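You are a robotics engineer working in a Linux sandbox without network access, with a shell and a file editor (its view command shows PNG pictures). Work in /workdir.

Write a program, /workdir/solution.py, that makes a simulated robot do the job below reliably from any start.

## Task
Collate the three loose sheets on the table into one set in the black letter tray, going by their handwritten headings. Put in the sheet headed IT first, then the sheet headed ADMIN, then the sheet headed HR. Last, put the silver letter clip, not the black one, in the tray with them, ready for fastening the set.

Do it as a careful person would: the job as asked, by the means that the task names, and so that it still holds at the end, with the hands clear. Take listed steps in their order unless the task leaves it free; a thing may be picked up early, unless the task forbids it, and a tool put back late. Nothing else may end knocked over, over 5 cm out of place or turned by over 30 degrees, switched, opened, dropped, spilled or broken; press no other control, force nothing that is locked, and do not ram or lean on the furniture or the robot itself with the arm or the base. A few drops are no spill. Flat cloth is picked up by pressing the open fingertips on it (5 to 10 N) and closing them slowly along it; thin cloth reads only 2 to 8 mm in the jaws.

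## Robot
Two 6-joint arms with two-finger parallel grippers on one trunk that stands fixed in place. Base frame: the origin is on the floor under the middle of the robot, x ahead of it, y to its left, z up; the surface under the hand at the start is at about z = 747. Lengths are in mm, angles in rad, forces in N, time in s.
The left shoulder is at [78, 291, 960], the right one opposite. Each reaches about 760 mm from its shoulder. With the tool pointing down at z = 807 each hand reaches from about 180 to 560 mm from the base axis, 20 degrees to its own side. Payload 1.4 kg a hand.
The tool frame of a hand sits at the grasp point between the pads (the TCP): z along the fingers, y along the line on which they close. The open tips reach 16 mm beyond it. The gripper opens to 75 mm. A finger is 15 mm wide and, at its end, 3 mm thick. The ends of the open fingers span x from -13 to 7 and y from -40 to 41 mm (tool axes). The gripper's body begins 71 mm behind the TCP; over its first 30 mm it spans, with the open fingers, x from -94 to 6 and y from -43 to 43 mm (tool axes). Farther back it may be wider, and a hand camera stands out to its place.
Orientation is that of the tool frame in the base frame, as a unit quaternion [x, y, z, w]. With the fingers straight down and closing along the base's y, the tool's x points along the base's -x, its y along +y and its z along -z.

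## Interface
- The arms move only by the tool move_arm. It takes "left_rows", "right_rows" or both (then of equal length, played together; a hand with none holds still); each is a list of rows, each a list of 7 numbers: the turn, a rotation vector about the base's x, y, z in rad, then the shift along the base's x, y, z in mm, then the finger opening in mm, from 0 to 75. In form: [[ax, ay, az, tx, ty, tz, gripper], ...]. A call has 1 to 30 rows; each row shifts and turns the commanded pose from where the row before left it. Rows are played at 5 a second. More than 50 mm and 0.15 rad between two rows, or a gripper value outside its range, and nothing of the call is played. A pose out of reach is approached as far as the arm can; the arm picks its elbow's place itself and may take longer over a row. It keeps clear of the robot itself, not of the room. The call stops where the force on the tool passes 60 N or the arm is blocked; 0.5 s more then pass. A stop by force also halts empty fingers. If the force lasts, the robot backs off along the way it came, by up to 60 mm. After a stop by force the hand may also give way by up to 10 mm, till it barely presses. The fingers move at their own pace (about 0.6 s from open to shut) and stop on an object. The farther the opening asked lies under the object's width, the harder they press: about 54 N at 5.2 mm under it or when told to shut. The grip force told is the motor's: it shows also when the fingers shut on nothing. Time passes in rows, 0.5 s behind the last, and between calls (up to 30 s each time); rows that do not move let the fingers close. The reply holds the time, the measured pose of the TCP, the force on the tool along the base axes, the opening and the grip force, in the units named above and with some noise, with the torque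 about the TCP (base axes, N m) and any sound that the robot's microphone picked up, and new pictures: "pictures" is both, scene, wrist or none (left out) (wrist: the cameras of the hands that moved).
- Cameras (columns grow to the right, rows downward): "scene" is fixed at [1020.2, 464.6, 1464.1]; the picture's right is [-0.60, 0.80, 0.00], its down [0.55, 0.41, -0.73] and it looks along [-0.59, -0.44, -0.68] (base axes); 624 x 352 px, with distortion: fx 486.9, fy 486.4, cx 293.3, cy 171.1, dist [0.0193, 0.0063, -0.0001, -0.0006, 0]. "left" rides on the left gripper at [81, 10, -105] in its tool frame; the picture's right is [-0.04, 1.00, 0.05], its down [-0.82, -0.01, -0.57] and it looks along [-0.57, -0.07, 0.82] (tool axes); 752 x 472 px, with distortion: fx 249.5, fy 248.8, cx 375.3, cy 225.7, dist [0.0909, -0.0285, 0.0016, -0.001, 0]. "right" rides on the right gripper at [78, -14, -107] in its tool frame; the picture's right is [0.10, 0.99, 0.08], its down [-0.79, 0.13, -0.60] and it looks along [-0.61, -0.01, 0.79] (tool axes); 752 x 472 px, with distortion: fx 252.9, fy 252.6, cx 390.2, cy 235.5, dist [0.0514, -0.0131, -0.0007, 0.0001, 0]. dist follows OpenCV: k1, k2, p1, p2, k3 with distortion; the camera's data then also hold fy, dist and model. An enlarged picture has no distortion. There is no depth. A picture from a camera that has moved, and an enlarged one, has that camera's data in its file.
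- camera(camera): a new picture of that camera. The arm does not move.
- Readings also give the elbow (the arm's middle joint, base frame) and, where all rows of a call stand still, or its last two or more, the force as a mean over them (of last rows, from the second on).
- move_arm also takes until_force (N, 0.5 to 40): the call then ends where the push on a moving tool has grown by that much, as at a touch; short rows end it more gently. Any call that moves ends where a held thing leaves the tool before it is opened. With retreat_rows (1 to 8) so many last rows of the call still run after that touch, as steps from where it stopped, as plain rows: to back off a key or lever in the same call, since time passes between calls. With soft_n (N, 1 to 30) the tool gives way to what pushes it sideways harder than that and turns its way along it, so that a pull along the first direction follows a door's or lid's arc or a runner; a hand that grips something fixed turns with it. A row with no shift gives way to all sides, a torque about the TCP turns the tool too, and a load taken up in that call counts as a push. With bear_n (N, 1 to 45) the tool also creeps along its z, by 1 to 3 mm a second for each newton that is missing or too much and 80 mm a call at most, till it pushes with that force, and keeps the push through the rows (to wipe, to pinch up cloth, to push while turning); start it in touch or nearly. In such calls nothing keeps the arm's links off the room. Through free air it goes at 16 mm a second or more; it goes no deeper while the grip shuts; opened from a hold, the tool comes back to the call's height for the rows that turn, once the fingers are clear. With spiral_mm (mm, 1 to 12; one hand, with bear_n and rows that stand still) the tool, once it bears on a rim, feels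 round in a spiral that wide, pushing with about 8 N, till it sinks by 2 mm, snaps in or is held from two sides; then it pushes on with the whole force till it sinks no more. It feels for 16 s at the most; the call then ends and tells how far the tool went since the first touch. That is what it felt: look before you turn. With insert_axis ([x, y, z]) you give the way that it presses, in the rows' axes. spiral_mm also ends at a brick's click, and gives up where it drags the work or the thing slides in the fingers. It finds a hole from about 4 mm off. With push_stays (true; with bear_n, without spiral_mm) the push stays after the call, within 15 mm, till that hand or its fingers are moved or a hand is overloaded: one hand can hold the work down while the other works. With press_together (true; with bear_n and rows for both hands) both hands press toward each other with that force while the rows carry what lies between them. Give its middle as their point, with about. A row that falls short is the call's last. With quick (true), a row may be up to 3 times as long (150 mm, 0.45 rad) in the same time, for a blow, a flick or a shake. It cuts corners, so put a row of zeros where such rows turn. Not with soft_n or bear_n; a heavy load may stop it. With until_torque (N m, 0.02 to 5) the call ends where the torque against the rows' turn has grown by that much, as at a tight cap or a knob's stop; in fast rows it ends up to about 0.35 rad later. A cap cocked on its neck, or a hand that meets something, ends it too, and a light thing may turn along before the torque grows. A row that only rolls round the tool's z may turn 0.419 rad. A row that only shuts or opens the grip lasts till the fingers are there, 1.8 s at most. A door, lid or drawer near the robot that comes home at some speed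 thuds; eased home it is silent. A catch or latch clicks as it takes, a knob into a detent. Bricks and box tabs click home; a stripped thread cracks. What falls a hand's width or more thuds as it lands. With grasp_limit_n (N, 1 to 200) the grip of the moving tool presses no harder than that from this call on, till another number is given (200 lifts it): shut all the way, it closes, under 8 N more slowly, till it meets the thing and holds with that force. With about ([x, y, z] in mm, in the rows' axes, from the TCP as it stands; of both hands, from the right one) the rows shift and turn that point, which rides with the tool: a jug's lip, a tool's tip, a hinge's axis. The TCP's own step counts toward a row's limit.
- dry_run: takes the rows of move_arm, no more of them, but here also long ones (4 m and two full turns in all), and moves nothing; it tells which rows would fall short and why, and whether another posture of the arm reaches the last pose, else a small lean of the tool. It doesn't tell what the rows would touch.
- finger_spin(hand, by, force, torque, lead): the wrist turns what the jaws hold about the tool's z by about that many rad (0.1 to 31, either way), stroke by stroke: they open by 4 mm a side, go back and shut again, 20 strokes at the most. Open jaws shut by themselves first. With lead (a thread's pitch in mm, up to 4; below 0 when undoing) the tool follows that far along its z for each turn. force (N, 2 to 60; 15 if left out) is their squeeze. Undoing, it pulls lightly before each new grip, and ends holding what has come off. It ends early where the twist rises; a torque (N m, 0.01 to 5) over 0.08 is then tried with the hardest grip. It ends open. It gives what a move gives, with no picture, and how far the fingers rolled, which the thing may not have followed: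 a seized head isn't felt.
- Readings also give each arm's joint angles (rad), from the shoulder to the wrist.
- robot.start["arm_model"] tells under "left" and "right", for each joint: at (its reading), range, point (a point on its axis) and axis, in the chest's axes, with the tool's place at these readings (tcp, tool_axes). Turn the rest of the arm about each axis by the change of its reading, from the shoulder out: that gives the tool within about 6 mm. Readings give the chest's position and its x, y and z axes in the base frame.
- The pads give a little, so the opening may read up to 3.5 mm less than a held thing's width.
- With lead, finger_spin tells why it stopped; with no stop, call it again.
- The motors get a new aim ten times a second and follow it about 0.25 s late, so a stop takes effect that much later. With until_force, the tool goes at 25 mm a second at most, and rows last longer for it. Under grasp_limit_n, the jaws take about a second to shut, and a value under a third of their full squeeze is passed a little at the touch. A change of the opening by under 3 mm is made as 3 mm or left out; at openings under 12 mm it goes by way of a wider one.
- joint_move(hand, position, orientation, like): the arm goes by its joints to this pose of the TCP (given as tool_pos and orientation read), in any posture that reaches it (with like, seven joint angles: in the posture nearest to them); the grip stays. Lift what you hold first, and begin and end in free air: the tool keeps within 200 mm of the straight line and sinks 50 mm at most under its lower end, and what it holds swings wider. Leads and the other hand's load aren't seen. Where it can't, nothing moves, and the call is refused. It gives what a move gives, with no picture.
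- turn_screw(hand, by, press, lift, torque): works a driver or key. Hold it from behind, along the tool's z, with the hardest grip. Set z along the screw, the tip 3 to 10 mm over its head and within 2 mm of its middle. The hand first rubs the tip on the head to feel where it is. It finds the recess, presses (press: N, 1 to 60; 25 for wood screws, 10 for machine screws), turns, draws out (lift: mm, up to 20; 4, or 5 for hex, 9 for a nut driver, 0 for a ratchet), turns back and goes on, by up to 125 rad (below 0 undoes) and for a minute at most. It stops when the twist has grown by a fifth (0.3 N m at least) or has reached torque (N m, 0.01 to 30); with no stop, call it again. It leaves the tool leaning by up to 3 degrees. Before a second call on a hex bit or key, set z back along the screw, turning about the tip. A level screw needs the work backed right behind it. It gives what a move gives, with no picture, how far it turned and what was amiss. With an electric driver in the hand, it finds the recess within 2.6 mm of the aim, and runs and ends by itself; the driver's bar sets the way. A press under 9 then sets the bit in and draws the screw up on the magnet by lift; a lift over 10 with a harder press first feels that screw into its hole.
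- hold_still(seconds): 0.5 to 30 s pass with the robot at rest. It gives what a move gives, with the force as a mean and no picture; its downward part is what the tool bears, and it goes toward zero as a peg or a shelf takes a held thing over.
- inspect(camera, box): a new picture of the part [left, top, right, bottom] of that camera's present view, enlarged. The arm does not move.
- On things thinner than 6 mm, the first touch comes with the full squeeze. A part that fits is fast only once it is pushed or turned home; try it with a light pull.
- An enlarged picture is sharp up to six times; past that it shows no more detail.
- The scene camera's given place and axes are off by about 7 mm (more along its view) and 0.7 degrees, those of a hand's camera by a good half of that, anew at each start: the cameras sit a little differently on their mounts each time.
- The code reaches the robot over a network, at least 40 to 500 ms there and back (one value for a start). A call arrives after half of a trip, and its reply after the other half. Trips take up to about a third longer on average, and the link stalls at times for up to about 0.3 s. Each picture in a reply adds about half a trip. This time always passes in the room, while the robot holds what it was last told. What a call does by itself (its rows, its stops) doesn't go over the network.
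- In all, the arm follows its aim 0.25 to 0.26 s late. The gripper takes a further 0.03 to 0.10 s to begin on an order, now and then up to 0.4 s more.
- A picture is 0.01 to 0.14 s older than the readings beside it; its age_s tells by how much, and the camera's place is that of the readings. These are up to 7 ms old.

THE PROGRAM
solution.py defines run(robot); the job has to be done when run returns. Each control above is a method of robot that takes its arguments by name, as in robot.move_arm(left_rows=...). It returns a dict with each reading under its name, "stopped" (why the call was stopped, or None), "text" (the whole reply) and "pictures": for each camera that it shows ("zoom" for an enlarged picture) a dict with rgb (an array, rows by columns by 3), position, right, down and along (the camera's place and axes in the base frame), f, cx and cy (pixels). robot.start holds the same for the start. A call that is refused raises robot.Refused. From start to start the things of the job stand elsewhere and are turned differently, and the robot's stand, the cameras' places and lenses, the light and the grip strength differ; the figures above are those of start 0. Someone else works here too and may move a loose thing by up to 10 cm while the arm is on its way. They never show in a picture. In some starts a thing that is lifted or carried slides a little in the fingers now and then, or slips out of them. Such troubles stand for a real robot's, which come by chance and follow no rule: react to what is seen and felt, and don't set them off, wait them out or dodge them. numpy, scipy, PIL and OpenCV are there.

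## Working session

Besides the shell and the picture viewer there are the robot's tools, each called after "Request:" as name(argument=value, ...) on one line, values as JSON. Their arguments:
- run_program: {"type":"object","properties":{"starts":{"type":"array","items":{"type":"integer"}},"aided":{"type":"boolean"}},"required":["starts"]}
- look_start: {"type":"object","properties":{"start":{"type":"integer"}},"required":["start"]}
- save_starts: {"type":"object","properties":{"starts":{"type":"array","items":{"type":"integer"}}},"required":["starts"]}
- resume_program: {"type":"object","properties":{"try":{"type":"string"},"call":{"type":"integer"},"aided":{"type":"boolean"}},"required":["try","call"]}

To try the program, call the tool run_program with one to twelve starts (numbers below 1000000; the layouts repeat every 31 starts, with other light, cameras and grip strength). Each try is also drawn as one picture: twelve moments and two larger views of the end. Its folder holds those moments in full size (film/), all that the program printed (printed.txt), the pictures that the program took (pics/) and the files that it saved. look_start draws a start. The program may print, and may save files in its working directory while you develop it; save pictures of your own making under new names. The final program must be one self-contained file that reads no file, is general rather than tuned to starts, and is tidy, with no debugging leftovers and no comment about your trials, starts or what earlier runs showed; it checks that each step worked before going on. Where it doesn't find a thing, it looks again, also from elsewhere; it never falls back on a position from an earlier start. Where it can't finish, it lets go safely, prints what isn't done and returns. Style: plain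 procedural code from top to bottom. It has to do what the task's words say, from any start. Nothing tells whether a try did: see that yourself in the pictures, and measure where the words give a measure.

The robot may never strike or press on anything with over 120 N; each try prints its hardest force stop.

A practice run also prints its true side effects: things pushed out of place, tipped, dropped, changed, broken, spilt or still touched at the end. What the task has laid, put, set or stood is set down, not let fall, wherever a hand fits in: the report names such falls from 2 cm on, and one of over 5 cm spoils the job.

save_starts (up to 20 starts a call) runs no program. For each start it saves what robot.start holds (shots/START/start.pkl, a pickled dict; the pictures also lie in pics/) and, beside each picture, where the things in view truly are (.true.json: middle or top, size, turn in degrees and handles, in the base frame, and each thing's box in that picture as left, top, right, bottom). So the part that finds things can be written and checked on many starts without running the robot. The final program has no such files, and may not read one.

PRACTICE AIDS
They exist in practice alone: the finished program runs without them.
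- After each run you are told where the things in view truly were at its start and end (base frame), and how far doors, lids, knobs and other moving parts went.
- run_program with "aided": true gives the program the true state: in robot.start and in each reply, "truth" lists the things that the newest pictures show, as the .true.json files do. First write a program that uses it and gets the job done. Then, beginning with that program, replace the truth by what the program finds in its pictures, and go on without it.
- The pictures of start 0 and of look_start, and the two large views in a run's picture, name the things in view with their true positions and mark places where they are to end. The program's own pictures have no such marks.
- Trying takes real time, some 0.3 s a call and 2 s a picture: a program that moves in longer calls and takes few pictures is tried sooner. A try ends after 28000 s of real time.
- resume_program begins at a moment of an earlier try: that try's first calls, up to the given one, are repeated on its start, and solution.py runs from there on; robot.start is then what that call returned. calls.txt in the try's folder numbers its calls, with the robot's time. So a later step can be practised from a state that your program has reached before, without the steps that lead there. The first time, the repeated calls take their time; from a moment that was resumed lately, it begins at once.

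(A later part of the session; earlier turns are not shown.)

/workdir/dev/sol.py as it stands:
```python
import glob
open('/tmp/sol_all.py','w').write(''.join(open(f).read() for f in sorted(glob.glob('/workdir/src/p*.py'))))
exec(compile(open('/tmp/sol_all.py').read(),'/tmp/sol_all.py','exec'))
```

```bash
cd /workdir && cat src/p3*.py src/p4*.py
```

```text
# ---------------------------------------------------------------- the hands
# A hand is a dict with its newest readings and its error. The error changes with the arm's
# posture, so it is kept by the posture's name. All aims are true poses, not readings.

SHOULDER = {"left": np.array([60.0, 300.0]), "right": np.array([60.0, -300.0])}     # the first joints' axes
JOINTS = [0, 1, 3, 4, 5, 6]                         # those of the arm's model that turn
LOWER_MARGIN = [0.1, 0.1, 0.5, 0.1, 0.33, 0.1]      # from their limits, and from a straight elbow or wrist
UPPER_MARGIN = [0.1, 0.1, 0.1, 0.08, 0.33, 0.1]


class Setback(Exception):
    """A step has not worked."""


def read(hand, reply):
    side = hand["side"]
    hand.update(tcp=np.array(reply[side + "_tool_pos"]), turn=Rotation.from_quat(reply[side + "_orientation"]),
                width=reply[side + "_width"], angles=np.array(reply[side + "_joint angles"])[JOINTS])


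def new_hand(robot, side):
    hand = dict(robot=robot, side=side, opening=robot.start[side + "_width"], error=np.zeros(6), errors={})
    hand["model"] = {name: np.array(values) for name, values in robot.start["arm_model"][side].items()}
    hand["chest"] = np.array(robot.start["chest position"])
    read(hand, robot.start)
    return hand


def tool_at(hand, angles):
    """The tool's place and its rotation matrix at these joint angles."""
    model = hand["model"]
    turns = Rotation.from_rotvec(model["axis"][JOINTS] * (angles - model["at"][JOINTS])[:, None]).as_matrix()
    place, frame = model["tcp"], model["tool_axes"].T
    for turn, point in zip(turns[::-1], model["point"][JOINTS][::-1]):
        place, frame = turn @ (place - point) + point, turn @ frame
    return hand["chest"] + place, frame


def reachable(hand, aims):
    """For each of these aims in turn, the nearest that the arm can take. The attitude gives way first."""
    def misfit(angles, place, frame):
        there, turned = tool_at(hand, angles)
        return np.r_[there - place, 25 * (turned - frame).ravel()]

    low, high = hand["model"]["range"][JOINTS].T + [LOWER_MARGIN, np.negative(UPPER_MARGIN)]
    shift, turn = hand["error"][3:], Rotation.from_rotvec(hand["error"][:3])
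    angles, nearest = np.clip(hand["angles"], low, high), []
    for aim in aims:
        angles = least_squares(misfit, angles, bounds=(low, high), args=(aim[0] - shift, (turn.inv() * aim[1]).as_matrix()),
                               xtol=1e-4, ftol=1e-4).x
        place, frame = tool_at(hand, angles)
        nearest.append((place + shift, turn * Rotation.from_matrix(frame)))
    return nearest


def in_reach(hand, aim):
    place, turn = reachable(hand, [aim])[0]
    return np.linalg.norm(place - aim[0]) < 2 and (turn * aim[1].inv()).magnitude() < 0.03


def take_posture(hand, name):
    hand["error"] = hand["errors"].setdefault(name, hand["error"].copy())


def attitude(yaw, tilt=0.0, roll=0.0):
    """The tool rolled about its fingers, which point down and by tilt toward yaw."""
    return Rotation.from_euler("ZYZ", [yaw, np.pi - tilt, roll])


def place_of(hand):
    return hand["tcp"] + hand["error"][3:]


def attitude_of(hand):
    return Rotation.from_rotvec(hand["error"][:3]) * hand["turn"]


def tip_at(point, turn, opening=0):
    """The aim that puts the lower fingertip of a leaning tool at this point."""
    return point + turn.apply([0, np.sign(turn.as_matrix()[2, 1]) * (opening / 2 + 3), -16]), turn


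def rows_for(shift, turn, pace):
    count = int(max(1, np.ceil(np.linalg.norm(shift) / pace), np.ceil(np.linalg.norm(turn) / 0.12)))
    return [np.r_[turn, shift] / count] * count


def play(hand, rows, opening=None):
    if opening is not None:
        hand["opening"] = opening
    rows = [[*map(float, row), float(np.clip(hand["opening"], 0, 75))] for row in rows]
    for first in range(0, len(rows), 30):
        reply = hand["robot"].move_arm(**{hand["side"] + "_rows": rows[first:first + 30]})
        read(hand, reply)
        if reply["stopped"]:
            raise Setback(f"the {hand['side']} arm was stopped: {reply['stopped']}")


def move(hand, *aims, opening=None, pace=35):
    """Goes through these aims (place, attitude) by pace millimetres a row, as nearly as the arm can."""
    def rows_between(one, other, pace):
        return rows_for(other[0] - one[0], (other[1] * one[1].inv()).as_rotvec(), pace)

    way = [(place_of(hand), attitude_of(hand))]
    for aim in aims:
        for row in rows_between(way[-1], aim, pace):
            way.append((way[-1][0] + row[3:], Rotation.from_rotvec(row[:3]) * way[-1][1]))
    way[1:] = reachable(hand, way[1:])
    if np.linalg.norm(way[-1][0] - aims[-1][0]) > 15:
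        raise Setback(f"a place is out of the {hand['side']} hand's reach")
    play(hand, [row for one, other in zip(way, way[1:]) for row in rows_between(one, other, pace + 5)], opening)


def settle(hand, aim, pace=15, within=2.5):
    """Goes to an aim and makes up for what the joints' friction leaves of the way."""
    move(hand, aim, pace=pace)
    for _ in range(6):
        rest = aim[0] - place_of(hand)
        if np.linalg.norm(rest) < within:
            break
        nudge(hand, 0.7 * rest)
    if np.linalg.norm(aim[0] - place_of(hand)) > 15:
        raise Setback(f"the {hand['side']} hand does not get to where it is needed")


def nudge(hand, shift, pace=10, yaw=0.0, opening=None):
    play(hand, rows_for(shift, yaw * UP, pace), opening)


def grip(hand, opening):
    play(hand, [np.zeros(6)] * 3, opening)


def bearing(hand, point):
    """The distance and the yaw of a point from the arm's shoulder."""
    x, y = point[:2] - SHOULDER[hand["side"]]
    return np.hypot(x, y), np.arctan2(y, x)


def press(hand, depth):
    """Moves the aim under a touch. The soft arm gives way upward and outward, so the aim also comes inward."""
    distance, yaw = bearing(hand, hand["tcp"])
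    nudge(hand, -depth * (UP + 0.6 * ramp(distance, 300, 550) * axes(yaw)[0]), pace=5)


def touch_down(hand, depth):
    """Goes down in steps until the tool stops following, and leaves the aim this deep under the touch."""
    lag, limit = 0.0, 20.0      # until the tool is under way, its joints may merely stick
    for _ in range(25):
        before = hand["tcp"][2]
        nudge(hand, -3 * UP)
        sunk = before - hand["tcp"][2]
        lag, limit = (lag + 3 - sunk, limit) if sunk < 1.5 else (0.0, 7.0)
        if lag > limit:
            nudge(hand, (7 - min(depth, 7)) * UP)
            press(hand, max(depth, 7) - 7)
            return
    raise Setback("the hand has not met the surface under it")


def rise(hand, height):
    """Goes straight up to at least this height."""
    if place_of(hand)[2] < height - 10:
        move(hand, (np.r_[place_of(hand)[:2], height], attitude_of(hand)), pace=25)


def look(hand):
    picture = hand["robot"].camera(camera=hand["side"])["pictures"][hand["side"]]
    return dict(make_view(picture, hand["tcp"], hand["error"]), camera=hand["side"])


def look_across(robot, error):
    picture = robot.camera(camera="scene")["pictures"]["scene"]
    return dict(make_view(picture, picture["position"], error), camera="scene")


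def look_closely(robot, view, corners):
    """An enlarged view of what lies between these corners, or None if it is out of sight."""
    pixels, size = project(view, corners), view["light"].shape[::-1]
    low, high = np.clip(pixels.min(0) - 4, 0, size), np.clip(pixels.max(0) + 4, 0, size)
    if min(high - low) < 20:
        return None
    reply = robot.inspect(camera=view["camera"], box=[int(value) for value in (*low, *high)])
    return dict(picture=reply["pictures"]["zoom"], tcp=view["tcp"], error=view["error"])


# ---------------------------------------------------------------- looking round
# The world is a dict with the tray, the table's front edge, the sheets on either side of the tray and the
# scene camera's error. That camera tells what has moved; a hand's camera then tells the hand's error.

LOOKOUTS = {    # x, y, z, yaw and tilt of the tool
    "left": [(390, 350, 1000, -1.5, 0.0), (300, 180, 1020, 0.6, 0.15), (330, 380, 1020, 0.3, 0.2)],
    "right": [(370, -370, 1030, 1.4, 0.1), (500, -270, 1020, 1.4, 0.35), (380, -250, 1020, 0.1, 0.2)],
}


def landmarks(world):
    return [world["tray"], world["table"], *world["sheets"]["left"], *world["sheets"]["right"]]


def go_to_lookout(hand, number):
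    *place, yaw, tilt = LOOKOUTS[hand["side"]][number]
    rise(hand, TABLE_HEIGHT + 180)
    take_posture(hand, "lookout")
    move(hand, (np.array(place, float), attitude(yaw, tilt)), opening=0)


def stand_aside(hand):
    go_to_lookout(hand, 2 if hand["side"] == "left" else 0)


def adjust(views, world):
    """Fits the views' errors and the things' poses together, with the table's height and the tray's size."""
    tray, *others = landmarks(world)
    free = [(view["error"], np.zeros(6), SCENE_ERROR if view["camera"] == "scene" else HAND_ERROR) for view in views]
    free.append((tray["pose"], np.r_[tray["pose"][:2], TABLE_HEIGHT, tray["pose"][3:]], LOOSE + [0, 0, 8, 0, 0.1]))
    refine([(view, landmarks(world)) for view in views], free + loosened(others), (12, 8, 5, 4))


def read_world(views):
    """The world as these views show it, or None if they do not show the tray and the table's edge."""
    tray = search(views[:1], "tray", [500, 50, TABLE_HEIGHT, 0, 1.08], [200, 280, 0, np.pi / 2, 0.14], 20000)
    world = dict(tray=tray, scene_error=views[0]["error"])
    for used in (views[:1], views):
        for view in used[1:]:
            aim_view(view, landmarks(world))
            adjust([views[0], view], world)
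        front = [*to_base(tray["pose"], [-300, 0, 0]), tray["pose"][3], 1]
        world["table"] = search(used, "table", front, [100, 100, 0, 0.4, 0])
        world["sheets"] = {side: find_sheets(used, world, side) for side in SHOULDER}
        adjust(used, world)
    return world if shown(views, tray) > 0.45 and shown(views, world["table"]) > 0.25 else None


def survey(robot, hands):
    for number in range(3):
        for hand in hands.values():
            go_to_lookout(hand, number)
        world = read_world([look_across(robot, np.zeros(6)), *map(look, hands.values())])
        if world:
            return world
    raise Setback("the letter tray is not to be seen")


def follow(view, world, thing):
    """Finds the thing anew if the view shows that it has left its place."""
    view = without(view, [other for other in landmarks(world) if other is not thing and other["kind"] != "table"])
    if bare(view, thing) > 0.06:
        found = search([view], thing["kind"], thing["pose"], [130, 130, 0, 0.6, 0], 8000)
        if bare(view, found) < bare(view, thing) - 0.06 and shown([view], found) > 0.3:
            thing["pose"][:] = found["pose"]
    refine([(view, [thing])], [(thing["pose"], thing["pose"].copy(), LOOSE / 10)], (5, 3))


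def watch(robot, world, *sheets):
    """Takes a picture with the scene camera, and follows the tray and these sheets in it."""
    scene = look_across(robot, world["scene_error"])
    for thing in (world["tray"], *sheets):
        follow(scene, world, thing)
    return scene


def fit_hand(hand, world, views, sheets):
    """Fits the hand's error and the poses of these sheets to the scene camera's view and the hand's."""
    scene, view = views
    free = [(view["error"], np.zeros(6), HAND_ERROR), *loosened(sheets)]
    refine([(view, landmarks(world)), (scene, sheets)], free, (16, 10, 6, 4))
    hand["error"][:] = view["error"]


def sight(hand, world, *sheets):
    """Looks with the scene camera and the hand's, and brings the hand's error and these sheets up to date."""
    views = [watch(hand["robot"], world, *sheets), look(hand)]
    aim_view(views[1], landmarks(world))
    fit_hand(hand, world, views, sheets)
    if any(shown(views, sheet) < 0.15 for sheet in sheets):
        raise Setback("the sheet is no longer where it was seen")
    return views


def look_over(hand, world, number):
    """Finds the sheets on the hand's side anew, from this lookout."""
    go_to_lookout(hand, number)
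    scene = watch(hand["robot"], world)
    world["sheets"][hand["side"]] = find_sheets([scene], world, hand["side"])
    views = [scene, look(hand)]
    aim_view(views[1], landmarks(world))
    fit_hand(hand, world, views, world["sheets"][hand["side"]])
    world["sheets"][hand["side"]] = find_sheets(views, world, hand["side"])
    fit_hand(hand, world, views, world["sheets"][hand["side"]])
    return views


def read_heading(robot, views, pose):
    """The heading that these views show best on a sheet at this pose, and its score."""
    closer = [look_closely(robot, view, corners_of(pose, SHEET)) for view in views]
    scores = [item for view in closer if view for item in heading_scores(view, pose).items()]
    return max([(None, LEGIBLE), *scores], key=lambda item: item[1])


def find_headed(hands, world, heading):
    """The sheet with this heading, and the hand on its side of the tray."""
    sides = sorted(hands, key=lambda side: not world["sheets"][side])
    for number, side in itertools.product(range(3), sides):
        hand = hands[side]
        views = look_over(hand, world, number)
        readings = [(*read_heading(hand["robot"], views, sheet["pose"]), sheet) for sheet in world["sheets"][side]]
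        readings = [(score, sheet) for word, score, sheet in readings if word == heading]
        if readings:
            return hand, max(readings, key=lambda reading: reading[0])[1]
    raise Setback(f"no sheet headed {heading} is to be seen")
```

```bash
cd /workdir && cat src/p5*.py src/p6*.py; cat dev/trace.py dev/cheat.py dev/lg.sh
```

```text
# ---------------------------------------------------------------- the sheets
# A flat sheet cannot be pinched from above without a crease, so it is taken by its faces: on the right
# at the table's edge, and on the left, where the robot's beam bars the edge, at a corner that curls up.

OVERHANG = 56       # of a sheet beyond the table's edge, for the grip there


def check_grip(hand, least, what):
    if hand["width"] < least:
        raise Setback(f"the {what} is not in the fingers")


def from_left(yaw, tilt):
    return attitude(yaw - np.pi / 2, tilt, -np.pi / 2)


def from_front(yaw, tilt):
    return attitude(yaw, tilt, np.pi / 2)


def tilt_for(hand, point):
    """The least tilt at which the tool reaches this point."""
    return np.clip((bearing(hand, point)[0] - 455) / 250, 0, 1.0)


def scoop(hand, world, sheet):
    """Slides the lower finger along the table and under the sheet's far left corner, and grips."""
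    def beside(height):
        point = to_base(sheet["pose"], [SHEET[0] - 10, SHEET[1] + 25, height])
        return tip_at(point, from_left(sheet["pose"][3], 1.05), 30)

    take_posture(hand, "scoop")
    move(hand, beside(150), beside(85), opening=30)
    sight(hand, world, sheet)
    move(hand, beside(50))
    settle(hand, beside(14))
    touch_down(hand, 4)
    ahead, left = axes(sheet["pose"][3])
    nudge(hand, -(to_own(sheet["pose"], place_of(hand))[1] - to_own(sheet["pose"], beside(0)[0])[1] + 46) * left, pace=5)
    nudge(hand, -40 * ahead - 10 * left + 8 * UP, pace=5)
    grip(hand, 0)


def overhang_of(world, sheet):
    return -to_own(world["table"]["pose"], to_base(sheet["pose"], [-SHEET[0], 0, 0]))[0]


def far_left_corner(world, sheet):
    """In the tray's axes."""
    return to_own(world["tray"]["pose"], to_base(sheet["pose"], [*SHEET, 0]))


def stroke(hand, world, sheet):
    """Draws the sheet toward the table's edge with a fingertip, and returns it as it lies then."""
    table, pose = world["table"]["pose"], sheet["pose"]

    def over(height):
        """Near the end, where no other sheet lies under it, until that end gets to the table's edge."""
        overhang = overhang_of(world, sheet)
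        inset = 34 if overhang < -50 else max(overhang, OVERHANG) + 38
        offsets = np.arange(np.clip(60 * wrap(pose[3] - table[3]), -25, 25), 70, 5)
        points = [to_base(pose, [inset - SHEET[0], offset, height]) for offset in offsets]
        point = next((point for point in points if bearing(hand, point)[0] < 680), points[-1])
        return point, from_front(bearing(hand, point)[1] + 0.3, max(tilt_for(hand, point), 0.75))

    take_posture(hand, "stroke")
    move(hand, tip_at(*over(150)), tip_at(*over(100)), opening=0)
    sight(hand, world, sheet)
    settle(hand, tip_at(*over(16)), within=4)
    touch_down(hand, 16)
    ahead, left = axes(table[3])
    length = min(to_own(table, over(0)[0])[0] - 28, OVERHANG - overhang_of(world, sheet))
    behind_tray = far_left_corner(world, sheet)[0] > TRAY[0] * world["tray"]["pose"][4]
    way, start = -length * (ahead + 0.12 * behind_tray * left), hand["tcp"]
    nudge(hand, way)
    nudge(hand, (start + way - hand["tcp"]) @ ahead * ahead)
    press(hand, -16)
    nudge(hand, 20 * UP, pace=5)
    look_over(hand, world, 0)
    if not world["sheets"]["right"]:
        raise Setback("the sheet is lost from sight")
    return min(world["sheets"]["right"], key=lambda found: np.linalg.norm(found["pose"][:3] - pose[:3] - way))


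def take_at_edge(hand, world, sheet):
    """Draws the sheet part way over the table's edge, grips it there, and returns it as it lies then."""
    def before(inset, height):
        point = to_base(sheet["pose"], [inset - SHEET[0], 0, height])
        return tip_at(point, from_front(sheet["pose"][3], 1.15), 50)

    for strokes in itertools.count():
        if -12 < overhang_of(world, sheet) - OVERHANG < 25:
            break
        if strokes == 6:
            raise Setback("the sheet does not come to the table's edge")
        sheet = stroke(hand, world, sheet)
    take_posture(hand, "edge")
    move(hand, before(-50, 130), before(-50, 90), opening=50)
    sight(hand, world, sheet)
    move(hand, before(-35, 40))
    settle(hand, before(-25, -23))
    settle(hand, before(min(28, overhang_of(world, sheet) - 22), -23), pace=10)
    grip(hand, 0)
    return sheet


def way_up(world, sheet, held):
    """The aims that peel a sheet off the table's edge, so that its far left corner rises along the tray's wall."""
    tray, corner = world["tray"]["pose"], far_left_corner(world, sheet)
    skew = wrap(sheet["pose"][3] - tray[3])
    aims = [(to_base(sheet["pose"], [held[0] + 28, held[1], 110]), from_front(tray[3] + skew, 1.15))]
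    for back, height, share in ((170, 185, 0.7), (80, 255, 0.0), (80, 380, 0.0)):
        hanging = np.r_[to_base(tray, corner), tray[3] + share * skew]
        aims.append((to_base(hanging, [-back, held[1] - SHEET[1] + 10, height]), from_front(hanging[3], 1.2)))
    return aims


def way_in(side, tray, held):
    """The aims that drape a sheet into the tray. held: the grip's x and y on the sheet."""
    x, y = held
    if side == "left":      # the right edge goes down first
        lean, steps = from_left, [(x, 200, 370, 1.1), (30, -30, 370, 1.1), (30, -30, 280, 1.1), (50, 0, 200, 1.0),
                                  (x - 15, y - 35, 130, 0.9), (x, y - 12, TRAY[2] * tray[4] + 10, 0.75)]
    else:                   # the far end goes down first
        lean, steps = from_front, [(-60, -120, 380, 1.25), (30, y, 370, 1.25), (30, y, 290, 1.25), (-20, y, 235, 1.25),
                                   (-80, y, 170, 1.25), (-130, y, 100, 1.15), (x - 25, y, 50, 1.05), (x + 4, y, 40, 1.0)]
    return [(to_base(tray, step[:3]), lean(tray[3], step[3])) for step in steps]


def rehearse(hand, world):
    """Learns the hand's error in the posture in which it will lay the sheet down."""
    tray = world["tray"]["pose"]
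    take_posture(hand, "tray")
    if hand["side"] == "left":
        move(hand, (to_base(tray, [70, 110, 200]), from_left(tray[3], 0.9)), opening=0)
    else:
        move(hand, (to_base(tray, [-190, 0, 170]), from_front(tray[3], 1.0)), opening=0)
    sight(hand, world)


def file_sheet(hands, world, heading):
    hand, sheet = find_headed(hands, world, heading)
    side, tray = hand["side"], world["tray"]["pose"]
    stand_aside(hands["right" if side == "left" else "left"])
    if side == "left":
        clear_corner(hand, world, sheet)
    rehearse(hand, world)
    world.setdefault("tray_place", tray.copy())
    if side == "left":
        scoop(hand, world, sheet)
    else:
        sheet = take_at_edge(hand, world, sheet)
    check_grip(hand, 0.7, "sheet")
    held = to_own(sheet["pose"], place_of(hand))[:2]
    if side == "left":
        ahead = axes(sheet["pose"][3])[0]
        nudge(hand, 120 * UP + 25 * ahead, pace=20)
        nudge(hand, 140 * UP + 20 * ahead, pace=20)
    else:
        move(hand, *way_up(world, sheet, held), pace=15)
    world["sheets"][side] = [other for other in world["sheets"][side] if other is not sheet]
    take_posture(hand, "tray")
    for stage in (slice(0, 1), slice(1, 2), slice(1, -1)):
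        check_grip(hand, 0.7, "sheet")
        watch(hand["robot"], world)
        move(hand, *way_in(side, tray, held)[stage], pace=15)
    check_grip(hand, 0.7, "sheet")
    settle(hand, way_in(side, tray, held)[-1], pace=10)
    nudge(hand, 6 * UP, pace=2, opening=20)
    nudge(hand, attitude_of(hand).apply([0, 0, -50]), pace=8)
    stand_aside(hand)
    sight(hand, world)
    put_tray_back(hands["left"], world)


def put_tray_back(hand, world):
    """Slides the tray back by its left wall if a sheet that caught on it has taken it along."""
    tray, place = world["tray"]["pose"], world["tray_place"]

    def at_wall(pose, height):
        point = to_base(pose, np.multiply([0, TRAY[1] - 2, TRAY[2]], pose[4]) + height * UP)
        yaw = bearing(hand, point)[1]
        return point, attitude(yaw, tilt_for(hand, point), wrap(yaw - pose[3]))

    if abs(corners_of(tray, TRAY) - corners_of(place, TRAY)).max() > 30:
        take_posture(hand, "wall")
        move(hand, at_wall(tray, 130), opening=55)
        sight(hand, world)
        move(hand, at_wall(tray, 45))
        settle(hand, at_wall(tray, -14))
        grip(hand, 0)
        check_grip(hand, 1.5, "tray's wall")
        settle(hand, at_wall(place, -14), pace=8, within=4)
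        grip(hand, 40)
        stand_aside(hand)
        watch(hand["robot"], world)
    del world["tray_place"]


# ---------------------------------------------------------------- the clip

def silver_clip(view, world, middle, half):
    clips = [clip for clip in find_clips(view, world, middle, half) if clip["fit"] > 0.48 and clip["shine"] > 0.29]
    return max(clips, key=lambda clip: clip["fit"] + clip["shine"], default=None)


def find_clip(hand, world):
    for number in (2, 0, 1):
        go_to_lookout(hand, number)
        clip = silver_clip(sight(hand, world)[1], world, SHOULDER[hand["side"]] + [400, 50], 320)
        if clip:
            return clip
    raise Setback("the silver clip is not to be seen")


def tilt_for(hand, point):
    """The least tilt at which the tool reaches this point."""
    return np.clip((bearing(hand, point)[0] - 455) / 250, 0, 0.9)


def take_clip(hand, world, clip):
    """Grips the clip's body from above; returns the tool's roll and its height when the clip is down."""
    def above(height):
        body = to_base(clip["pose"], [-7, 0, height])
        yaw, tilt = bearing(hand, body)[1], tilt_for(hand, body)
        roll = wrap(yaw - clip["pose"][3], np.pi)
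        if abs(np.sin(roll) * tilt) > 0.17:        # one finger would pass over it, so it is taken lengthwise
            body, roll = to_base(clip["pose"], [0, 0, height]), wrap(roll, np.pi / 2)
        turn = attitude(yaw, tilt, roll)
        return body - turn.apply([-3, 0, 14]), turn

    take_posture(hand, "clip")
    move(hand, above(170), above(125), opening=75)
    for height in (60, 12):
        clip = silver_clip(sight(hand, world)[1] if height > 12 else look(hand), world, clip["pose"], 150)
        if not clip:
            raise Setback("the clip is no longer where it was seen")
        move(hand, above(60))
        settle(hand, above(height))
    touch_down(hand, -3)
    grip(hand, 0)
    check_grip(hand, 25, "clip")


def set_clip_down(hand, point):
    """Carries the clip over this point of a surface, sets it down by touch and lets go."""
    yaw, tilt = bearing(hand, place_of(hand))[1], tilt_for(hand, place_of(hand))
    turn = attitude(bearing(hand, point)[1], max(tilt, tilt_for(hand, point))) * attitude(yaw, tilt).inv() * attitude_of(hand)
    move(hand, (np.r_[point[:2], place_of(hand)[2]], turn), pace=20)
    check_grip(hand, 25, "clip")
    settle(hand, (point + 34 * UP, turn), within=5)
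    touch_down(hand, 0)
    grip(hand, hand["width"] + 16)
    nudge(hand, attitude_of(hand).apply([0, 0, -50]))


def clear_corner(hand, world, sheet):
    """Moves the clip aside if it lies where the hand has to come down beside the sheet's corner."""
    def in_the_way(point, margin):
        x, y = to_own(sheet["pose"], point)[:2] - SHEET
        return x < 95 + margin and y < 150 + margin and (y > -65 - margin or x < 30 + margin)

    clip = find_clip(hand, world)
    if in_the_way(clip["pose"][:3], 0):
        spots = [clip["pose"][:3] + [x, y, 0] for x in range(-200, 201, 20) for y in range(-200, 201, 20)]
        spots = [spot for spot in spots if not in_the_way(spot, 30) and spot[0] > 300
                 and to_own(world["tray"]["pose"], spot)[1] > 240]
        spot = min(spots, key=lambda spot: np.linalg.norm(spot - clip["pose"][:3]) + 500 * tilt_for(hand, spot))
        take_clip(hand, world, clip)
        nudge(hand, 30 * UP)
        set_clip_down(hand, spot)
        rise(hand, spot[2] + 180)


def add_clip(hands, world):
    hand, tray = hands["left"], world["tray"]["pose"]
    stand_aside(hands["right"])
    take_clip(hand, world, find_clip(hand, world))
    rise(hand, tray[2] + TRAY[2] * tray[4] + 65)
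    watch(hand["robot"], world)
    set_clip_down(hand, to_base(tray, [-25, 10, 6]))
    go_to_lookout(hand, 1)
    sight(hand, world)


# ---------------------------------------------------------------- the job

def attempt(hands, world, step, *arguments):
    for tries_left in (2, 1, 0):
        try:
            return step(hands, world, *arguments)
        except Setback as setback:
            print("setback:", setback)
            if not tries_left:
                raise


def run(robot):
    hands = {side: new_hand(robot, side) for side in ("left", "right")}
    world = survey(robot, hands)
    for heading in HEADINGS:
        attempt(hands, world, file_sheet, heading)
    attempt(hands, world, add_clip)


# ---- dev trace
import sys, time, pickle, traceback, functools
np.set_printoptions(precision=1, suppress=True, linewidth=220)
_S = dict(calls=0, views=[], world=None, t0=None)
def _i(a): return str(np.round(a).astype(int).tolist()).replace(' ', '')
def _e(e): return '(%.1f %.1f %.1f|%d %d %d)' % (*np.degrees(e[:3]), *np.round(e[3:]))
def _p(t): p = t['pose']; return '%s(%.0f,%.0f,%.0f %.1f%s)' % (t['kind'], *p[:3], np.degrees(p[3]), ' s%.3f' % p[4] if t['kind'] == 'tray' else '')
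class _Robot:
    def __init__(s, r): s.r = r
    def __getattr__(s, n):
        f = getattr(s.r, n)
        if n in ('start', 'Refused'): return f
        def g(**k):
            r = f(**k); _S['calls'] += 1
            who = '/'.join(x.name for x in traceback.extract_stack()[:-1] if x.name in _NAMES and x.name not in ('play', 'run', 'attempt'))[-46:]
            if n == 'move_arm':
                h = 'left' if 'left_rows' in k else 'right'; R = np.array(k[h + '_rows'])
                print('  ', _S['calls'], who, h[0], _i(R[:, 3:6].sum(0)), '->', np.array(r[h + '_tool_pos']), 'F', _i(r[h + '_force']), 'w', r[h + '_width'], (r['stopped'] or ''), 'SHORT' if 'short' in r['text'] or 'reach' in r['text'] else '')
            if n == 'dry_run': print('  ', _S['calls'], who, r['text'][:200])
            return r
        return g
def _truth(tag):
    if 'truth' not in _S['robot'].start: return
    T = _S['robot'].camera(camera='scene')['truth']; t = [t for t in T if t['name'] in ('letter tray', 'tray')]
    if t: _S["T"] = np.array([*t[0].get('centre', t[0].get('top'))[:2], _S['T'][2] if 'T' in _S else [x for x in t if x['name'] == 'letter tray'][0]['foot_top_z'][0], np.radians(t[0]['yaw'] + 90), 1])
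    if 'T' in _S: print('## TRUE', tag, _i(_S['T'][:3]), round(np.degrees(_S['T'][3])), *[_i(to_own(_S['T'], d['own_corners'])) + str(d['lies_open']) for d in T if d['name'] == 'document'], *[(d['centre'], d['yaw'] + 90) for d in T if d['name'] == 'letter clip' and d['centre'][0] < 900])
def _wrap(name, after):
    if name not in globals(): return
    f = globals()[name]
    def g(*a, **k):
        r = f(*a, **k); after(r, *a); return r
    globals()[name] = g
_NAMES = {k for k, v in globals().items() if callable(v) and k[0] != '_'}
def _keep(v, tag, things):
    _S['views'].append(1); n = len(_S['views'])
    pickle.dump(dict(tag=tag, call=_S['calls'], picture=v['picture'], tcp=v['tcp'], error=v['error'], things=things, world=_S['world']), open('view%03d.pkl' % n, 'wb')); return 'v%d' % n
def _sight(vs, hand, world, *loose):
    _S['world'] = world; who = [x.name for x in traceback.extract_stack() if x.name in _NAMES][-1]
    if loose and not isinstance(loose[0], dict): loose = world['sheets'][hand['side']]; who += ':over'
    print('##', _S['calls'], who, hand['side'][0], *[_keep(v, who, landmarks(world)) for v in vs], _e(vs[1]['error']), ' '.join('%d/%d' % (100 * shown(vs[:1], t), 100 * shown(vs[1:], t)) for t in landmarks(world)), *map(_p, loose))
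_wrap('sight', _sight); _wrap('look_over', _sight)
def _world(w, vs):
    _S['world'] = w; L = landmarks(w) if w else []
    print('##', _S['calls'], 'world', *[_keep(v, 'world', L) + _e(v['error']) for v in vs], *[_p(t) + '%.2f' % shown(vs, t) for t in L])
_wrap('read_world', _world)
_follow = follow
def follow(v, w, t):
    a = t['pose'].copy(); b = shown([v], t); _follow(v, w, t)
    if (a != t['pose']).any(): print('## MOVED', _keep(v, 'follow', landmarks(w)), _p(t), 'by', _i(to_own(a, t['pose'][:3])[:2]), '%.2f>%.2f' % (b, shown([v], t)))
_wrap('find_clips', lambda r, v, *a: print('## clips', _keep(v, 'clip', r), *[_p(t) + 'fit%.2f shine%.2f' % (t['fit'], t['shine']) for t in r]))
_wrap('heading_scores', lambda r, v, pose, *a: print('## heading', _keep(v, 'head', [dict(kind='sheet', pose=pose)]), *['%.2f' % x for x in r.values()]))
for _n in ('survey', 'stroke', 'scoop', 'take_at_edge', 'take_clip', 'file_sheet', 'add_clip', 'clear_corner'):
    _wrap(_n, lambda r, *a, n=_n: (print('##', _S['calls'], n, 'done cpu', round(time.process_time())), _truth(n)))
_run = run
def run(robot):
    out = sys.stdout; sys.stdout = open('log.txt', 'w', buffering=1); _S['robot'] = _Robot(robot)
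    try: _run(_S['robot'])
    except Exception: traceback.print_exc(file=sys.stdout); print(traceback.format_exc()[-300:], file=out)
_rh = read_heading
def find_headed(hands, world, heading):
    hand = hands['left' if heading == 'IT' else 'right']
    for number in ((0,) if heading == 'IT' else (1, 0)):
        views = look_over(hand, world, number)
        for s in world['sheets'][hand['side']]: print('## reading', heading, _p(s)); _rh(hand['robot'], views, s['pose'])
    return hand, max(world['sheets'][hand['side']], key=lambda s: overhang_of(world, s))
#!/bin/sh
grep '##\|setback\|stopped\|not done' /workdir/runs/$1/log.txt | grep -v 'heading\|reading\|done cpu\|## clips' | sed 's/^## //;s/sheet(/s(/g;s/,7[0-9][0-9] / /g' | cut -c1-${2:-230}
```

```bash
cd /workdir; ls runs | tail -30; cat dev/exp2.py | head -80; cat dev/sv.py dev/t_head.py
```

```text
011_start2
011_start21
011_start8
011_start9
012_start32
012_start33
012_start41
012_start47
012_start52
012_start55
012_start75
012_start81
013_start0
013_start19
013_start2
014_start19
014_start2
014_start3
015_start19
015_start21
016_start19
017_start2
018_start14
018_start19
018_start8
019_start19
020_start0
020_start16
020_start19
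020_start7


def run(robot):
    hands = {side: new_hand(robot, side) for side in ("left", "right")}
    L, R = hands["left"], hands["right"]
    R["opening"] = 0; R["error"] = np.r_[np.radians([1.3, 2.2, -2.3]), 4, 4, 1]
    _S['T'] = np.array([0, 0, 752., 0, 1]); _truth("start"); tray = _S['T'].copy()
    G = to_base(tray, [-123, -313, 0]); sh = np.r_[G, tray[3] + .35, 1]
    def before(inset, h): return tip_at(to_base(sh, [inset, 20, h]), from_front(sh[3], 1.15), 40)
    move(R, before(-50, 110), before(-35, 40), opening=40); settle(R, before(-25, -22)); settle(R, before(22, -22), pace=10); grip(R, 0); _truth("grip")
    for n, m, z, yaw, tilt in [(-215, -190, 60, .35, 1.15), (-195, -170, 120, .3, 1.15), (-150, -140, 185, .25, 1.15), (-110, -110, 225, .12, 1.15), (-80, -95, 255, 0, 1.2)] + [(-80, -95, z, 0, 1.25) for z in range(280, 381, 20)]:
        move(R, (to_base(tray, [117 + n, -116 + m, z]), from_front(tray[3] + yaw, tilt)), pace=15); _truth("lift")
import sys;sys.path.insert(0,'/workdir/dev')
from pv import *
import sol as V
def lv(run,n):
    d=pickle.load(open(f'/workdir/runs/{run}/view{int(n):03d}.pkl','rb'));return V.make_view(d['picture'],d['tcp'],d['error']),d
if __name__=='__main__':
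    cols,W=int(sys.argv[1]),int(sys.argv[2]);ims=[];L=[]
    for a in sys.argv[3:]:
        if 'start' in a: run=a;continue
        v,d=lv(run,a.rstrip('n'));im=draw(V,v,[] if a[-1]=='n' or d['tag']=='clip' else d['things']);s=W/max(im.shape[1],im.shape[0]*1.59)
        ims.append(cv2.resize(im,None,fx=s,fy=s,interpolation=cv2.INTER_AREA));L.append(f"{run} v{a} {d['tag']}")
    cv2.imwrite('/workdir/v/a.png',mont(ims,cols,L))
import sys;sys.path.insert(0,'dev')
from sv import *
import glob,itertools
def sc(view,pose,sg):
    D=lambda a:np.gradient(cv2.GaussianBlur(a,(0,0),sg))
    ink=cv2.GaussianBlur(np.pad(V.ink_of(view,pose),12),(0,0),1.5)
    ends=[[g+V.RANDOM.normal(0,.004,g.shape).astype(np.float32) for g in D(e.copy())] for e in (ink[:68],ink[-68:],ink[:68][::-1,::-1],ink[-68:][::-1,::-1])]
    H=list(itertools.product((18,21,24,28),(0.75,0.85,0.97,1.1,1.25),(0,0.25),(-0.12,0,0.12)))
    return [max(np.minimum(*[cv2.matchTemplate(a,b,cv2.TM_CCOEFF_NORMED) for a,b in zip(e,w)]).max() for w in (D(V.write_word(word,*h)) for h in H) for e in ends) for word in V.HEADINGS]
for r,N in [('013_start2',(6,27,28,33,34,52)),('013_start0',(6,23,24)),('013_start19',(26,27))]:
  for n in N:
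    v,d=lv(r,n);pose=d['things'][0]['pose'];t=time.time()
    print(r,n,*[np.int32(100*np.array(sc(v,pose,s))) for s in (.5,1.5)],round(time.time()-t,1))
```

View /workdir/start0/pics/000_scene.png

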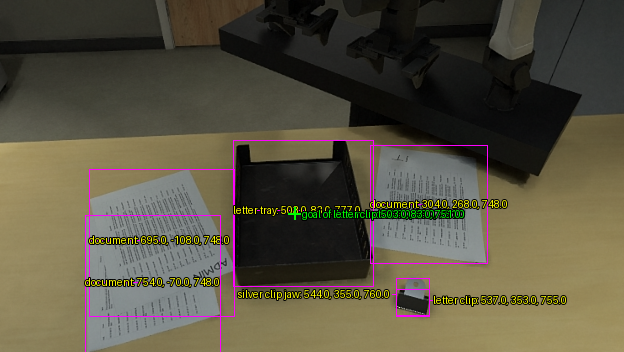

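```bash
cd /workdir && dev/lg.sh 020_start0 200; echo; dev/lg.sh 020_start19 200 | sed -n 12,60p
```

```text
5 world v1(-0.2 -0.2 -0.2|-1 -4 7) v2(-0.0 -1.6 -1.4|-2 -8 -5) v3(1.2 -0.0 3.5|3 11 -1) tray(500,80 40.5 s0.995)1.00 table(265,-75 40.4)0.90 s(302,265 24.6)0.89 s(749,-74 54.5)0.53 s(690,-112 62.0)0.5
TRUE survey [503,83,747] 41 [[-142,413,2],[-201,211,3],[85,128,0],[142,330,6]]1.0 [[-157,-226,2],[-81,-421,0],[196,-315,1],[120,-119,0]]1.0 [[-81,-213,0],[-30,-417,2],[258,-346,3],[208,-143,4]]1.0 ([5
9 find_headed:over l v4 v5 (-0.0 -1.5 -1.4|-2 -8 -5) 100/60 90/25 86/89 52/46 55/20 s(302,265 24.6)
15 find_clip l v8 v9 (0.7 -2.2 -1.3|3 -3 -5) 100/65 90/0 88/47 52/38 55/11
TRUE clear_corner [503,83,747] 41 [[-142,413,2],[-201,211,3],[85,128,0],[142,330,6]]1.0 [[-157,-226,2],[-81,-421,0],[196,-315,1],[120,-119,0]]1.0 [[-81,-213,0],[-30,-417,2],[258,-346,3],[208,-143,4]]1
19 rehearse l v11 v12 (0.8 -2.6 -0.3|4 -6 -1) 98/49 90/0 66/17 52/30 55/10
22 scoop l v13 v14 (1.4 -2.1 -1.1|3 -7 -5) 100/74 90/24 89/44 52/19 55/1 s(302,264 24.6)
TRUE scoop [503,83,747] 41 [[-147,406,14],[-203,204,3],[83,125,0],[137,322,26]]1.0 [[-157,-226,2],[-81,-421,0],[196,-315,1],[120,-119,0]]1.0 [[-81,-213,0],[-30,-417,2],[258,-346,3],[208,-143,4]]1.0 ([
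54 file_sheet l v15 v16 (0.5 -2.3 -1.4|4 -3 -6) 91/61 89/0 52/41 55/9
TRUE file_sheet [503,83,747] 41 [[-142,114,30],[-156,-90,18],[138,-111,4],[152,97,17]]1.0 [[-157,-226,2],[-81,-421,0],[196,-315,1],[120,-119,0]]1.0 [[-81,-213,0],[-30,-417,2],[258,-346,3],[208,-143,4]
58 find_headed:over r v17 v18 (0.9 -0.2 3.2|2 8 1) 91/51 89/59 55/58 52/47 s(690,-112 61.9) s(749,-74 54.5)
65 find_headed:over r v23 v24 (1.3 -0.0 3.4|3 11 0) 91/51 90/66 55/57 52/50 s(690,-112 61.9) s(749,-74 54.5)
73 rehearse r v29 v30 (-3.6 -0.8 1.8|3 -7 -9) 91/71 89/77 56/33 52/7
76 stroke r v31 v32 (-2.1 0.3 2.6|-6 -9 -6) 91/0 83/36 55/35 52/38 s(690,-112 61.8)
98 stroke:over r v33 v34 (0.9 -1.2 2.9|6 4 1) 91/63 76/68 75/70 73/59 s(572,-211 60.9) s(749,-74 54.5)
TRUE stroke [503,83,747] 41 [[-142,114,30],[-156,-90,18],[138,-111,4],[152,97,17]]1.0 [[-311,-221,2],[-239,-418,0],[40,-315,1],[-33,-119,0]]1.0 [[-81,-213,1],[-30,-417,2],[258,-346,3],[208,-143,4]]1.0
102 stroke r v35 v36 (-2.0 0.6 2.6|-5 -10 -5) 91/0 76/43 72/49 73/42 s(572,-211 61.1)
122 stroke:over r v37 v38 (0.9 -0.4 3.1|4 10 3) 91/47 63/47 82/74 59/63 s(749,-74 54.5) s(526,-250 61.0)
TRUE stroke [503,83,747] 41 [[-142,114,30],[-156,-90,18],[138,-111,4],[152,97,17]]1.0 [[-370,-219,-15],[-298,-416,-2],[-20,-315,1],[-92,-118,0]]1.0 [[-81,-213,1],[-30,-417,2],[258,-346,3],[208,-143,4]
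126 take_at_edge r v39 v40 (0.9 -0.4 3.4|4 10 2) 91/46 63/42 82/67 58/57 s(526,-250 61.1)
TRUE take_at_edge [503,83,747] 41 [[-142,114,30],[-156,-90,18],[138,-111,4],[152,97,17]]1.0 [[-370,-220,7],[-300,-416,10],[-20,-318,1],[-92,-120,0]]1.0 [[-81,-213,1],[-30,-417,2],[258,-346,3],[208,-14
149 file_sheet r v41 v42 (1.0 -0.8 3.3|5 8 1) 100/59 90/64 97/89
TRUE file_sheet [503,83,747] 41 [[-141,112,5],[-148,-98,5],[148,-109,4],[155,100,17]]1.0 [[-143,113,6],[-143,-98,5],[154,-98,4],[153,111,21]]1.0 [[-81,-213,1],[-30,-417,2],[258,-346,3],[208,-143,4]]1.
153 find_headed:over r v43 v44 (0.6 -0.7 3.0|3 6 2) 100/62 90/49 97/93 s(749,-74 54.5)
158 find_headed:over r v47 v48 (1.3 0.0 3.5|3 11 0) 99/51 90/64 97/90 s(749,-74 54.5)
164 rehearse r v51 v52 (-3.9 -1.0 2.0|2 -11 -12) 99/65 89/75 97/38
167 stroke r v53 v54 (-2.3 0.4 2.7|-6 -10 -7) 99/0 76/28 97/64 s(749,-74 54.4)
191 stroke:over r v55 v56 (0.8 -1.5 2.8|5 3 0) 99/64 71/68 96/94 s(596,-238 54.2)
TRUE stroke [503,83,747] 41 [[-141,112,5],[-148,-98,5],[148,-109,4],[155,100,17]]1.0 [[-143,113,6],[-143,-98,5],[154,-98,4],[153,111,21]]1.0 [[-304,-237,1],[-256,-441,2],[33,-372,3],[-16,-168,4]]1.0 (
195 stroke r v57 v58 (-1.9 0.8 2.6|-6 -10 -5) 99/0 71/34 93/67 s(596,-238 54.3)
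214 stroke:over r v59 v60 (0.8 -0.4 3.1|6 8 2) 100/56 66/48 75/83 s(550,-275 52.5)
TRUE stroke [503,83,747] 41 [[-141,112,5],[-148,-98,5],[148,-109,4],[155,100,17]]1.0 [[-143,113,6],[-143,-98,5],[154,-98,4],[153,111,21]]1.0 [[-357,-230,-18],[-316,-435,-6],[-26,-376,3],[-69,-171,4]]1
218 take_at_edge r v61 v62 (0.8 -0.8 3.3|6 8 3) 99/64 66/51 75/76 s(551,-275 52.5)
TRUE take_at_edge [503,83,747] 41 [[-141,112,5],[-148,-98,5],[148,-109,4],[155,100,17]]1.0 [[-143,113,6],[-143,-98,5],[154,-98,4],[153,111,21]]1.0 [[-360,-231,7],[-319,-436,3],[-28,-378,3],[-69,-172,4
240 file_sheet r v63 v64 (1.0 -1.0 3.2|5 7 1) 99/60 90/64
TRUE file_sheet [503,83,747] 41 [[-141,112,5],[-149,-98,4],[148,-109,4],[155,100,15]]1.0 [[-143,113,6],[-144,-97,5],[153,-98,4],[153,110,19]]1.0 [[-143,113,6],[-143,-98,7],[154,-98,7],[153,110,20]]1.0
245 find_clip l v65 v66 (0.7 -2.1 -1.2|4 -4 -5) 99/70 90/0
248 take_clip l v68 v69 (1.0 -1.7 -0.7|0 -5 -1) 100/34 90/0
TRUE take_clip [503,83,747] 41 [[-141,112,5],[-149,-98,4],[148,-109,4],[155,100,15]]1.0 [[-143,113,6],[-144,-97,5],[153,-98,4],[153,110,19]]1.0 [[-143,113,6],[-143,-98,7],[154,-98,7],[153,110,20]]1.0 
289 add_clip l v72 v73 (-0.5 -2.2 -1.5|3 -5 -5) 100/82 90/0
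TRUE add_clip [503,86,747] 41 [[-140,112,5],[-148,-98,4],[149,-109,4],[155,99,15]]1.0 [[-142,113,6],[-144,-97,5],[154,-99,4],[153,109,20]]1.0 [[-142,113,6],[-144,-97,7],[154,-99,8],[153,109,21]]1.0 ([

62 find_headed:over r v20 v21 (-1.3 0.4 -2.6|-2 9 -1) 100/62 91/70 58/50 41/53 s(775,-125 54.5) s(712,-158 60.3)
69 find_headed:over r v26 v27 (-1.1 0.5 -2.2|-1 10 0) 100/58 90/75 61/51 41/52 s(775,-125 54.5) s(712,-158 60.4)
77 rehearse r v32 v33 (0.1 1.8 -2.7|13 -4 1) 100/77 89/35 60/11 41/20
80 stroke r v34 v35 (0.6 1.7 -2.6|9 -1 0) 100/0 82/20 61/43 40/41 s(711,-157 60.6)
MOVED v36 tray(497,-48 20.8 s1.126) by [-72,-39] -0.14>0.99
99 stroke:over r v37 v38 (-1.1 1.1 -2.4|5 11 -1) 99/78 46/51 53/63 69/31 s(617,-285 42.9) s(786,-170 46.7)
TRUE stroke [493,-50,752] 21 [[-134,110,6],[-154,-98,6],[141,-127,4],[161,82,10]]1.0 [[-149,-223,1],[-70,-419,0],[206,-307,0],[125,-116,18]]1.0 [[50,-187,0],[140,-377,2],[409,-250,3],[318,-61,3]]1.0 (
103 stroke r v39 v40 (0.5 1.2 -2.8|9 -3 -1) 99/0 44/6 49/45 68/41 s(616,-284 43.3)
MOVED v41 tray(488,-72 14.1 s1.126) by [-17,-19] 0.17>0.99
122 stroke:over r v42 v43 (-1.1 1.1 -2.5|5 10 -1) 98/72 41/48 35/58 74/37 s(580,-319 33.6) s(792,-188 50.9)
TRUE stroke [485,-74,752] 14 [[-135,110,6],[-153,-99,6],[142,-125,4],[160,84,10]]1.0 [[-145,-215,-3],[-73,-412,-8],[205,-310,0],[132,-115,16]]1.0 [[86,-191,0],[211,-360,2],[450,-182,3],[325,-14,3]]1.0
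MOVED v44 s(587,-314 33.9) by [9,0] 0.32>0.51
126 take_at_edge r v45 v46 (1.4 2.9 -1.8|13 5 3) 99/27 38/15 28/52 75/12 s(578,-319 33.4)
TRUE take_at_edge [485,-74,752] 14 [[-135,110,6],[-153,-99,6],[142,-125,4],[160,84,10]]1.0 [[-145,-214,8],[-74,-411,6],[205,-310,0],[132,-115,16]]1.0 [[86,-192,0],[211,-360,2],[450,-182,3],[325,-14,3]
148 file_sheet r v47 v48 (-1.1 0.4 -2.3|1 10 -2) 98/59 63/62 84/67
151 put_tray_back l v49 v50 (-1.1 0.4 -0.4|0 11 -2) 83/43 50/0 84/37
MOVED v51 tray(525,15 39.0 s1.126) by [58,76] -0.16>0.95
TRUE file_sheet [523,13,752] 39 [[-135,112,5],[-156,-97,5],[140,-125,4],[160,84,7]]1.0 [[-153,107,6],[-147,-104,5],[149,-95,4],[142,114,15]]1.0 [[-88,-265,1],[-38,-468,2],[250,-400,3],[202,-196,3]]1.0
168 find_headed:over r v52 v53 (-1.4 0.6 -2.5|0 9 0) 95/66 86/70 96/88 s(796,-191 52.6)
173 find_headed:over r v56 v57 (-1.3 0.6 -2.2|0 10 0) 95/63 87/72 96/93 s(796,-191 52.7)
179 rehearse r v60 v61 (0.1 1.6 -2.6|13 -4 0) 95/77 85/35 96/9
182 stroke r v62 v63 (1.0 2.1 -2.6|9 0 0) 95/0 76/23 97/79 s(796,-191 52.5)
200 stroke:over r v64 v65 (-0.6 1.8 -2.4|8 10 -1) 95/99 66/60 91/82 s(664,-341 52.8)
TRUE stroke [523,13,752] 39 [[-135,112,5],[-156,-97,5],[140,-125,4],[160,84,7]]1.0 [[-153,107,6],[-147,-104,5],[149,-95,4],[142,114,15]]1.0 [[-286,-298,1],[-237,-502,2],[52,-432,3],[3,-229,3]]1.0 ([63
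204 stroke r v66 v67 (1.5 1.2 -2.7|8 -5 -1) 95/0 65/13 90/68 s(664,-341 52.8)
223 stroke:over r v68 v69 (-0.9 1.5 -2.4|6 10 -1) 96/96 63/62 69/80 s(619,-374 52.7)
TRUE stroke [523,13,752] 39 [[-135,112,5],[-156,-97,5],[140,-125,4],[160,84,7]]1.0 [[-153,107,6],[-147,-104,5],[149,-95,4],[142,114,15]]1.0 [[-339,-296,-17],[-291,-499,-5],[-3,-430,3],[-52,-226,3]]1.0
227 take_at_edge r v70 v71 (-0.8 1.6 -2.1|7 13 0) 95/91 64/62 66/68 s(619,-374 52.7)
setback: the right hand does not get to where it is needed
239 find_headed:over r v72 v73 (-0.2 3.5 -1.0|11 11 3) 95/45 65/26 49/62 s(617,-377 53.5)
245 find_headed:over r v76 v77 (0.1 2.5 -1.4|11 12 0) 95/83 63/30 59/62 s(618,-376 52.7)
251 rehearse r v80 v81 (-0.1 1.2 -2.5|12 -3 -2) 95/78 63/35 61/15
MOVED v82 s(621,-372 52.5) by [5,0] 0.62>0.73
254 take_at_edge r v83 v84 (0.8 2.9 -0.1|15 11 -4) 95/37 65/10 65/57 s(619,-374 53.1)
setback: the right hand does not get to where it is needed
266 find_headed:over r v85 v86 (0.7 4.3 -1.4|15 12 3) 95/28 65/13 72/74 s(620,-373 52.3)
272 find_headed:over r v89 v90 (0.6 3.9 -1.3|14 11 2) 96/28 64/17 71/77 s(619,-373 52.5)
278 rehearse r v93 v94 (-0.1 1.3 -2.5|12 -3 -1) 95/79 63/34 71/19
281 take_at_edge r v95 v96 (0.6 3.5 -0.5|15 11 0) 96/31 64/6 69/70 s(619,-374 52.8)
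TRUE take_at_edge [523,13,752] 39 [[-135,112,5],[-156,-97,5],[140,-125,4],[160,84,7]]1.0 [[-153,107,6],[-147,-104,5],[149,-95,4],[142,114,15]]1.0 [[-339,-295,12],[-295,-499,-3],[-5,-434,3],[-51,-229,3
   300 file_sheet/move r [-74,218,3] -> [ 616.7 -330.9 1130.2] F [-1,0,0] w 1.6 stopped in row 16 (right hand): the arm was blocked; the commanded pose is now the measured one 
setback: the right arm was stopped: stopped in row 16 (right hand): the arm was blocked; the commanded pose is now the measured one
    raise Setback(f"the {hand['side']} arm was stopped: {reply['stopped']}")
<run_path>.Setback: the right arm was stopped: stopped in row 16 (right hand): the arm was blocked; the commanded pose is now the measured one
```

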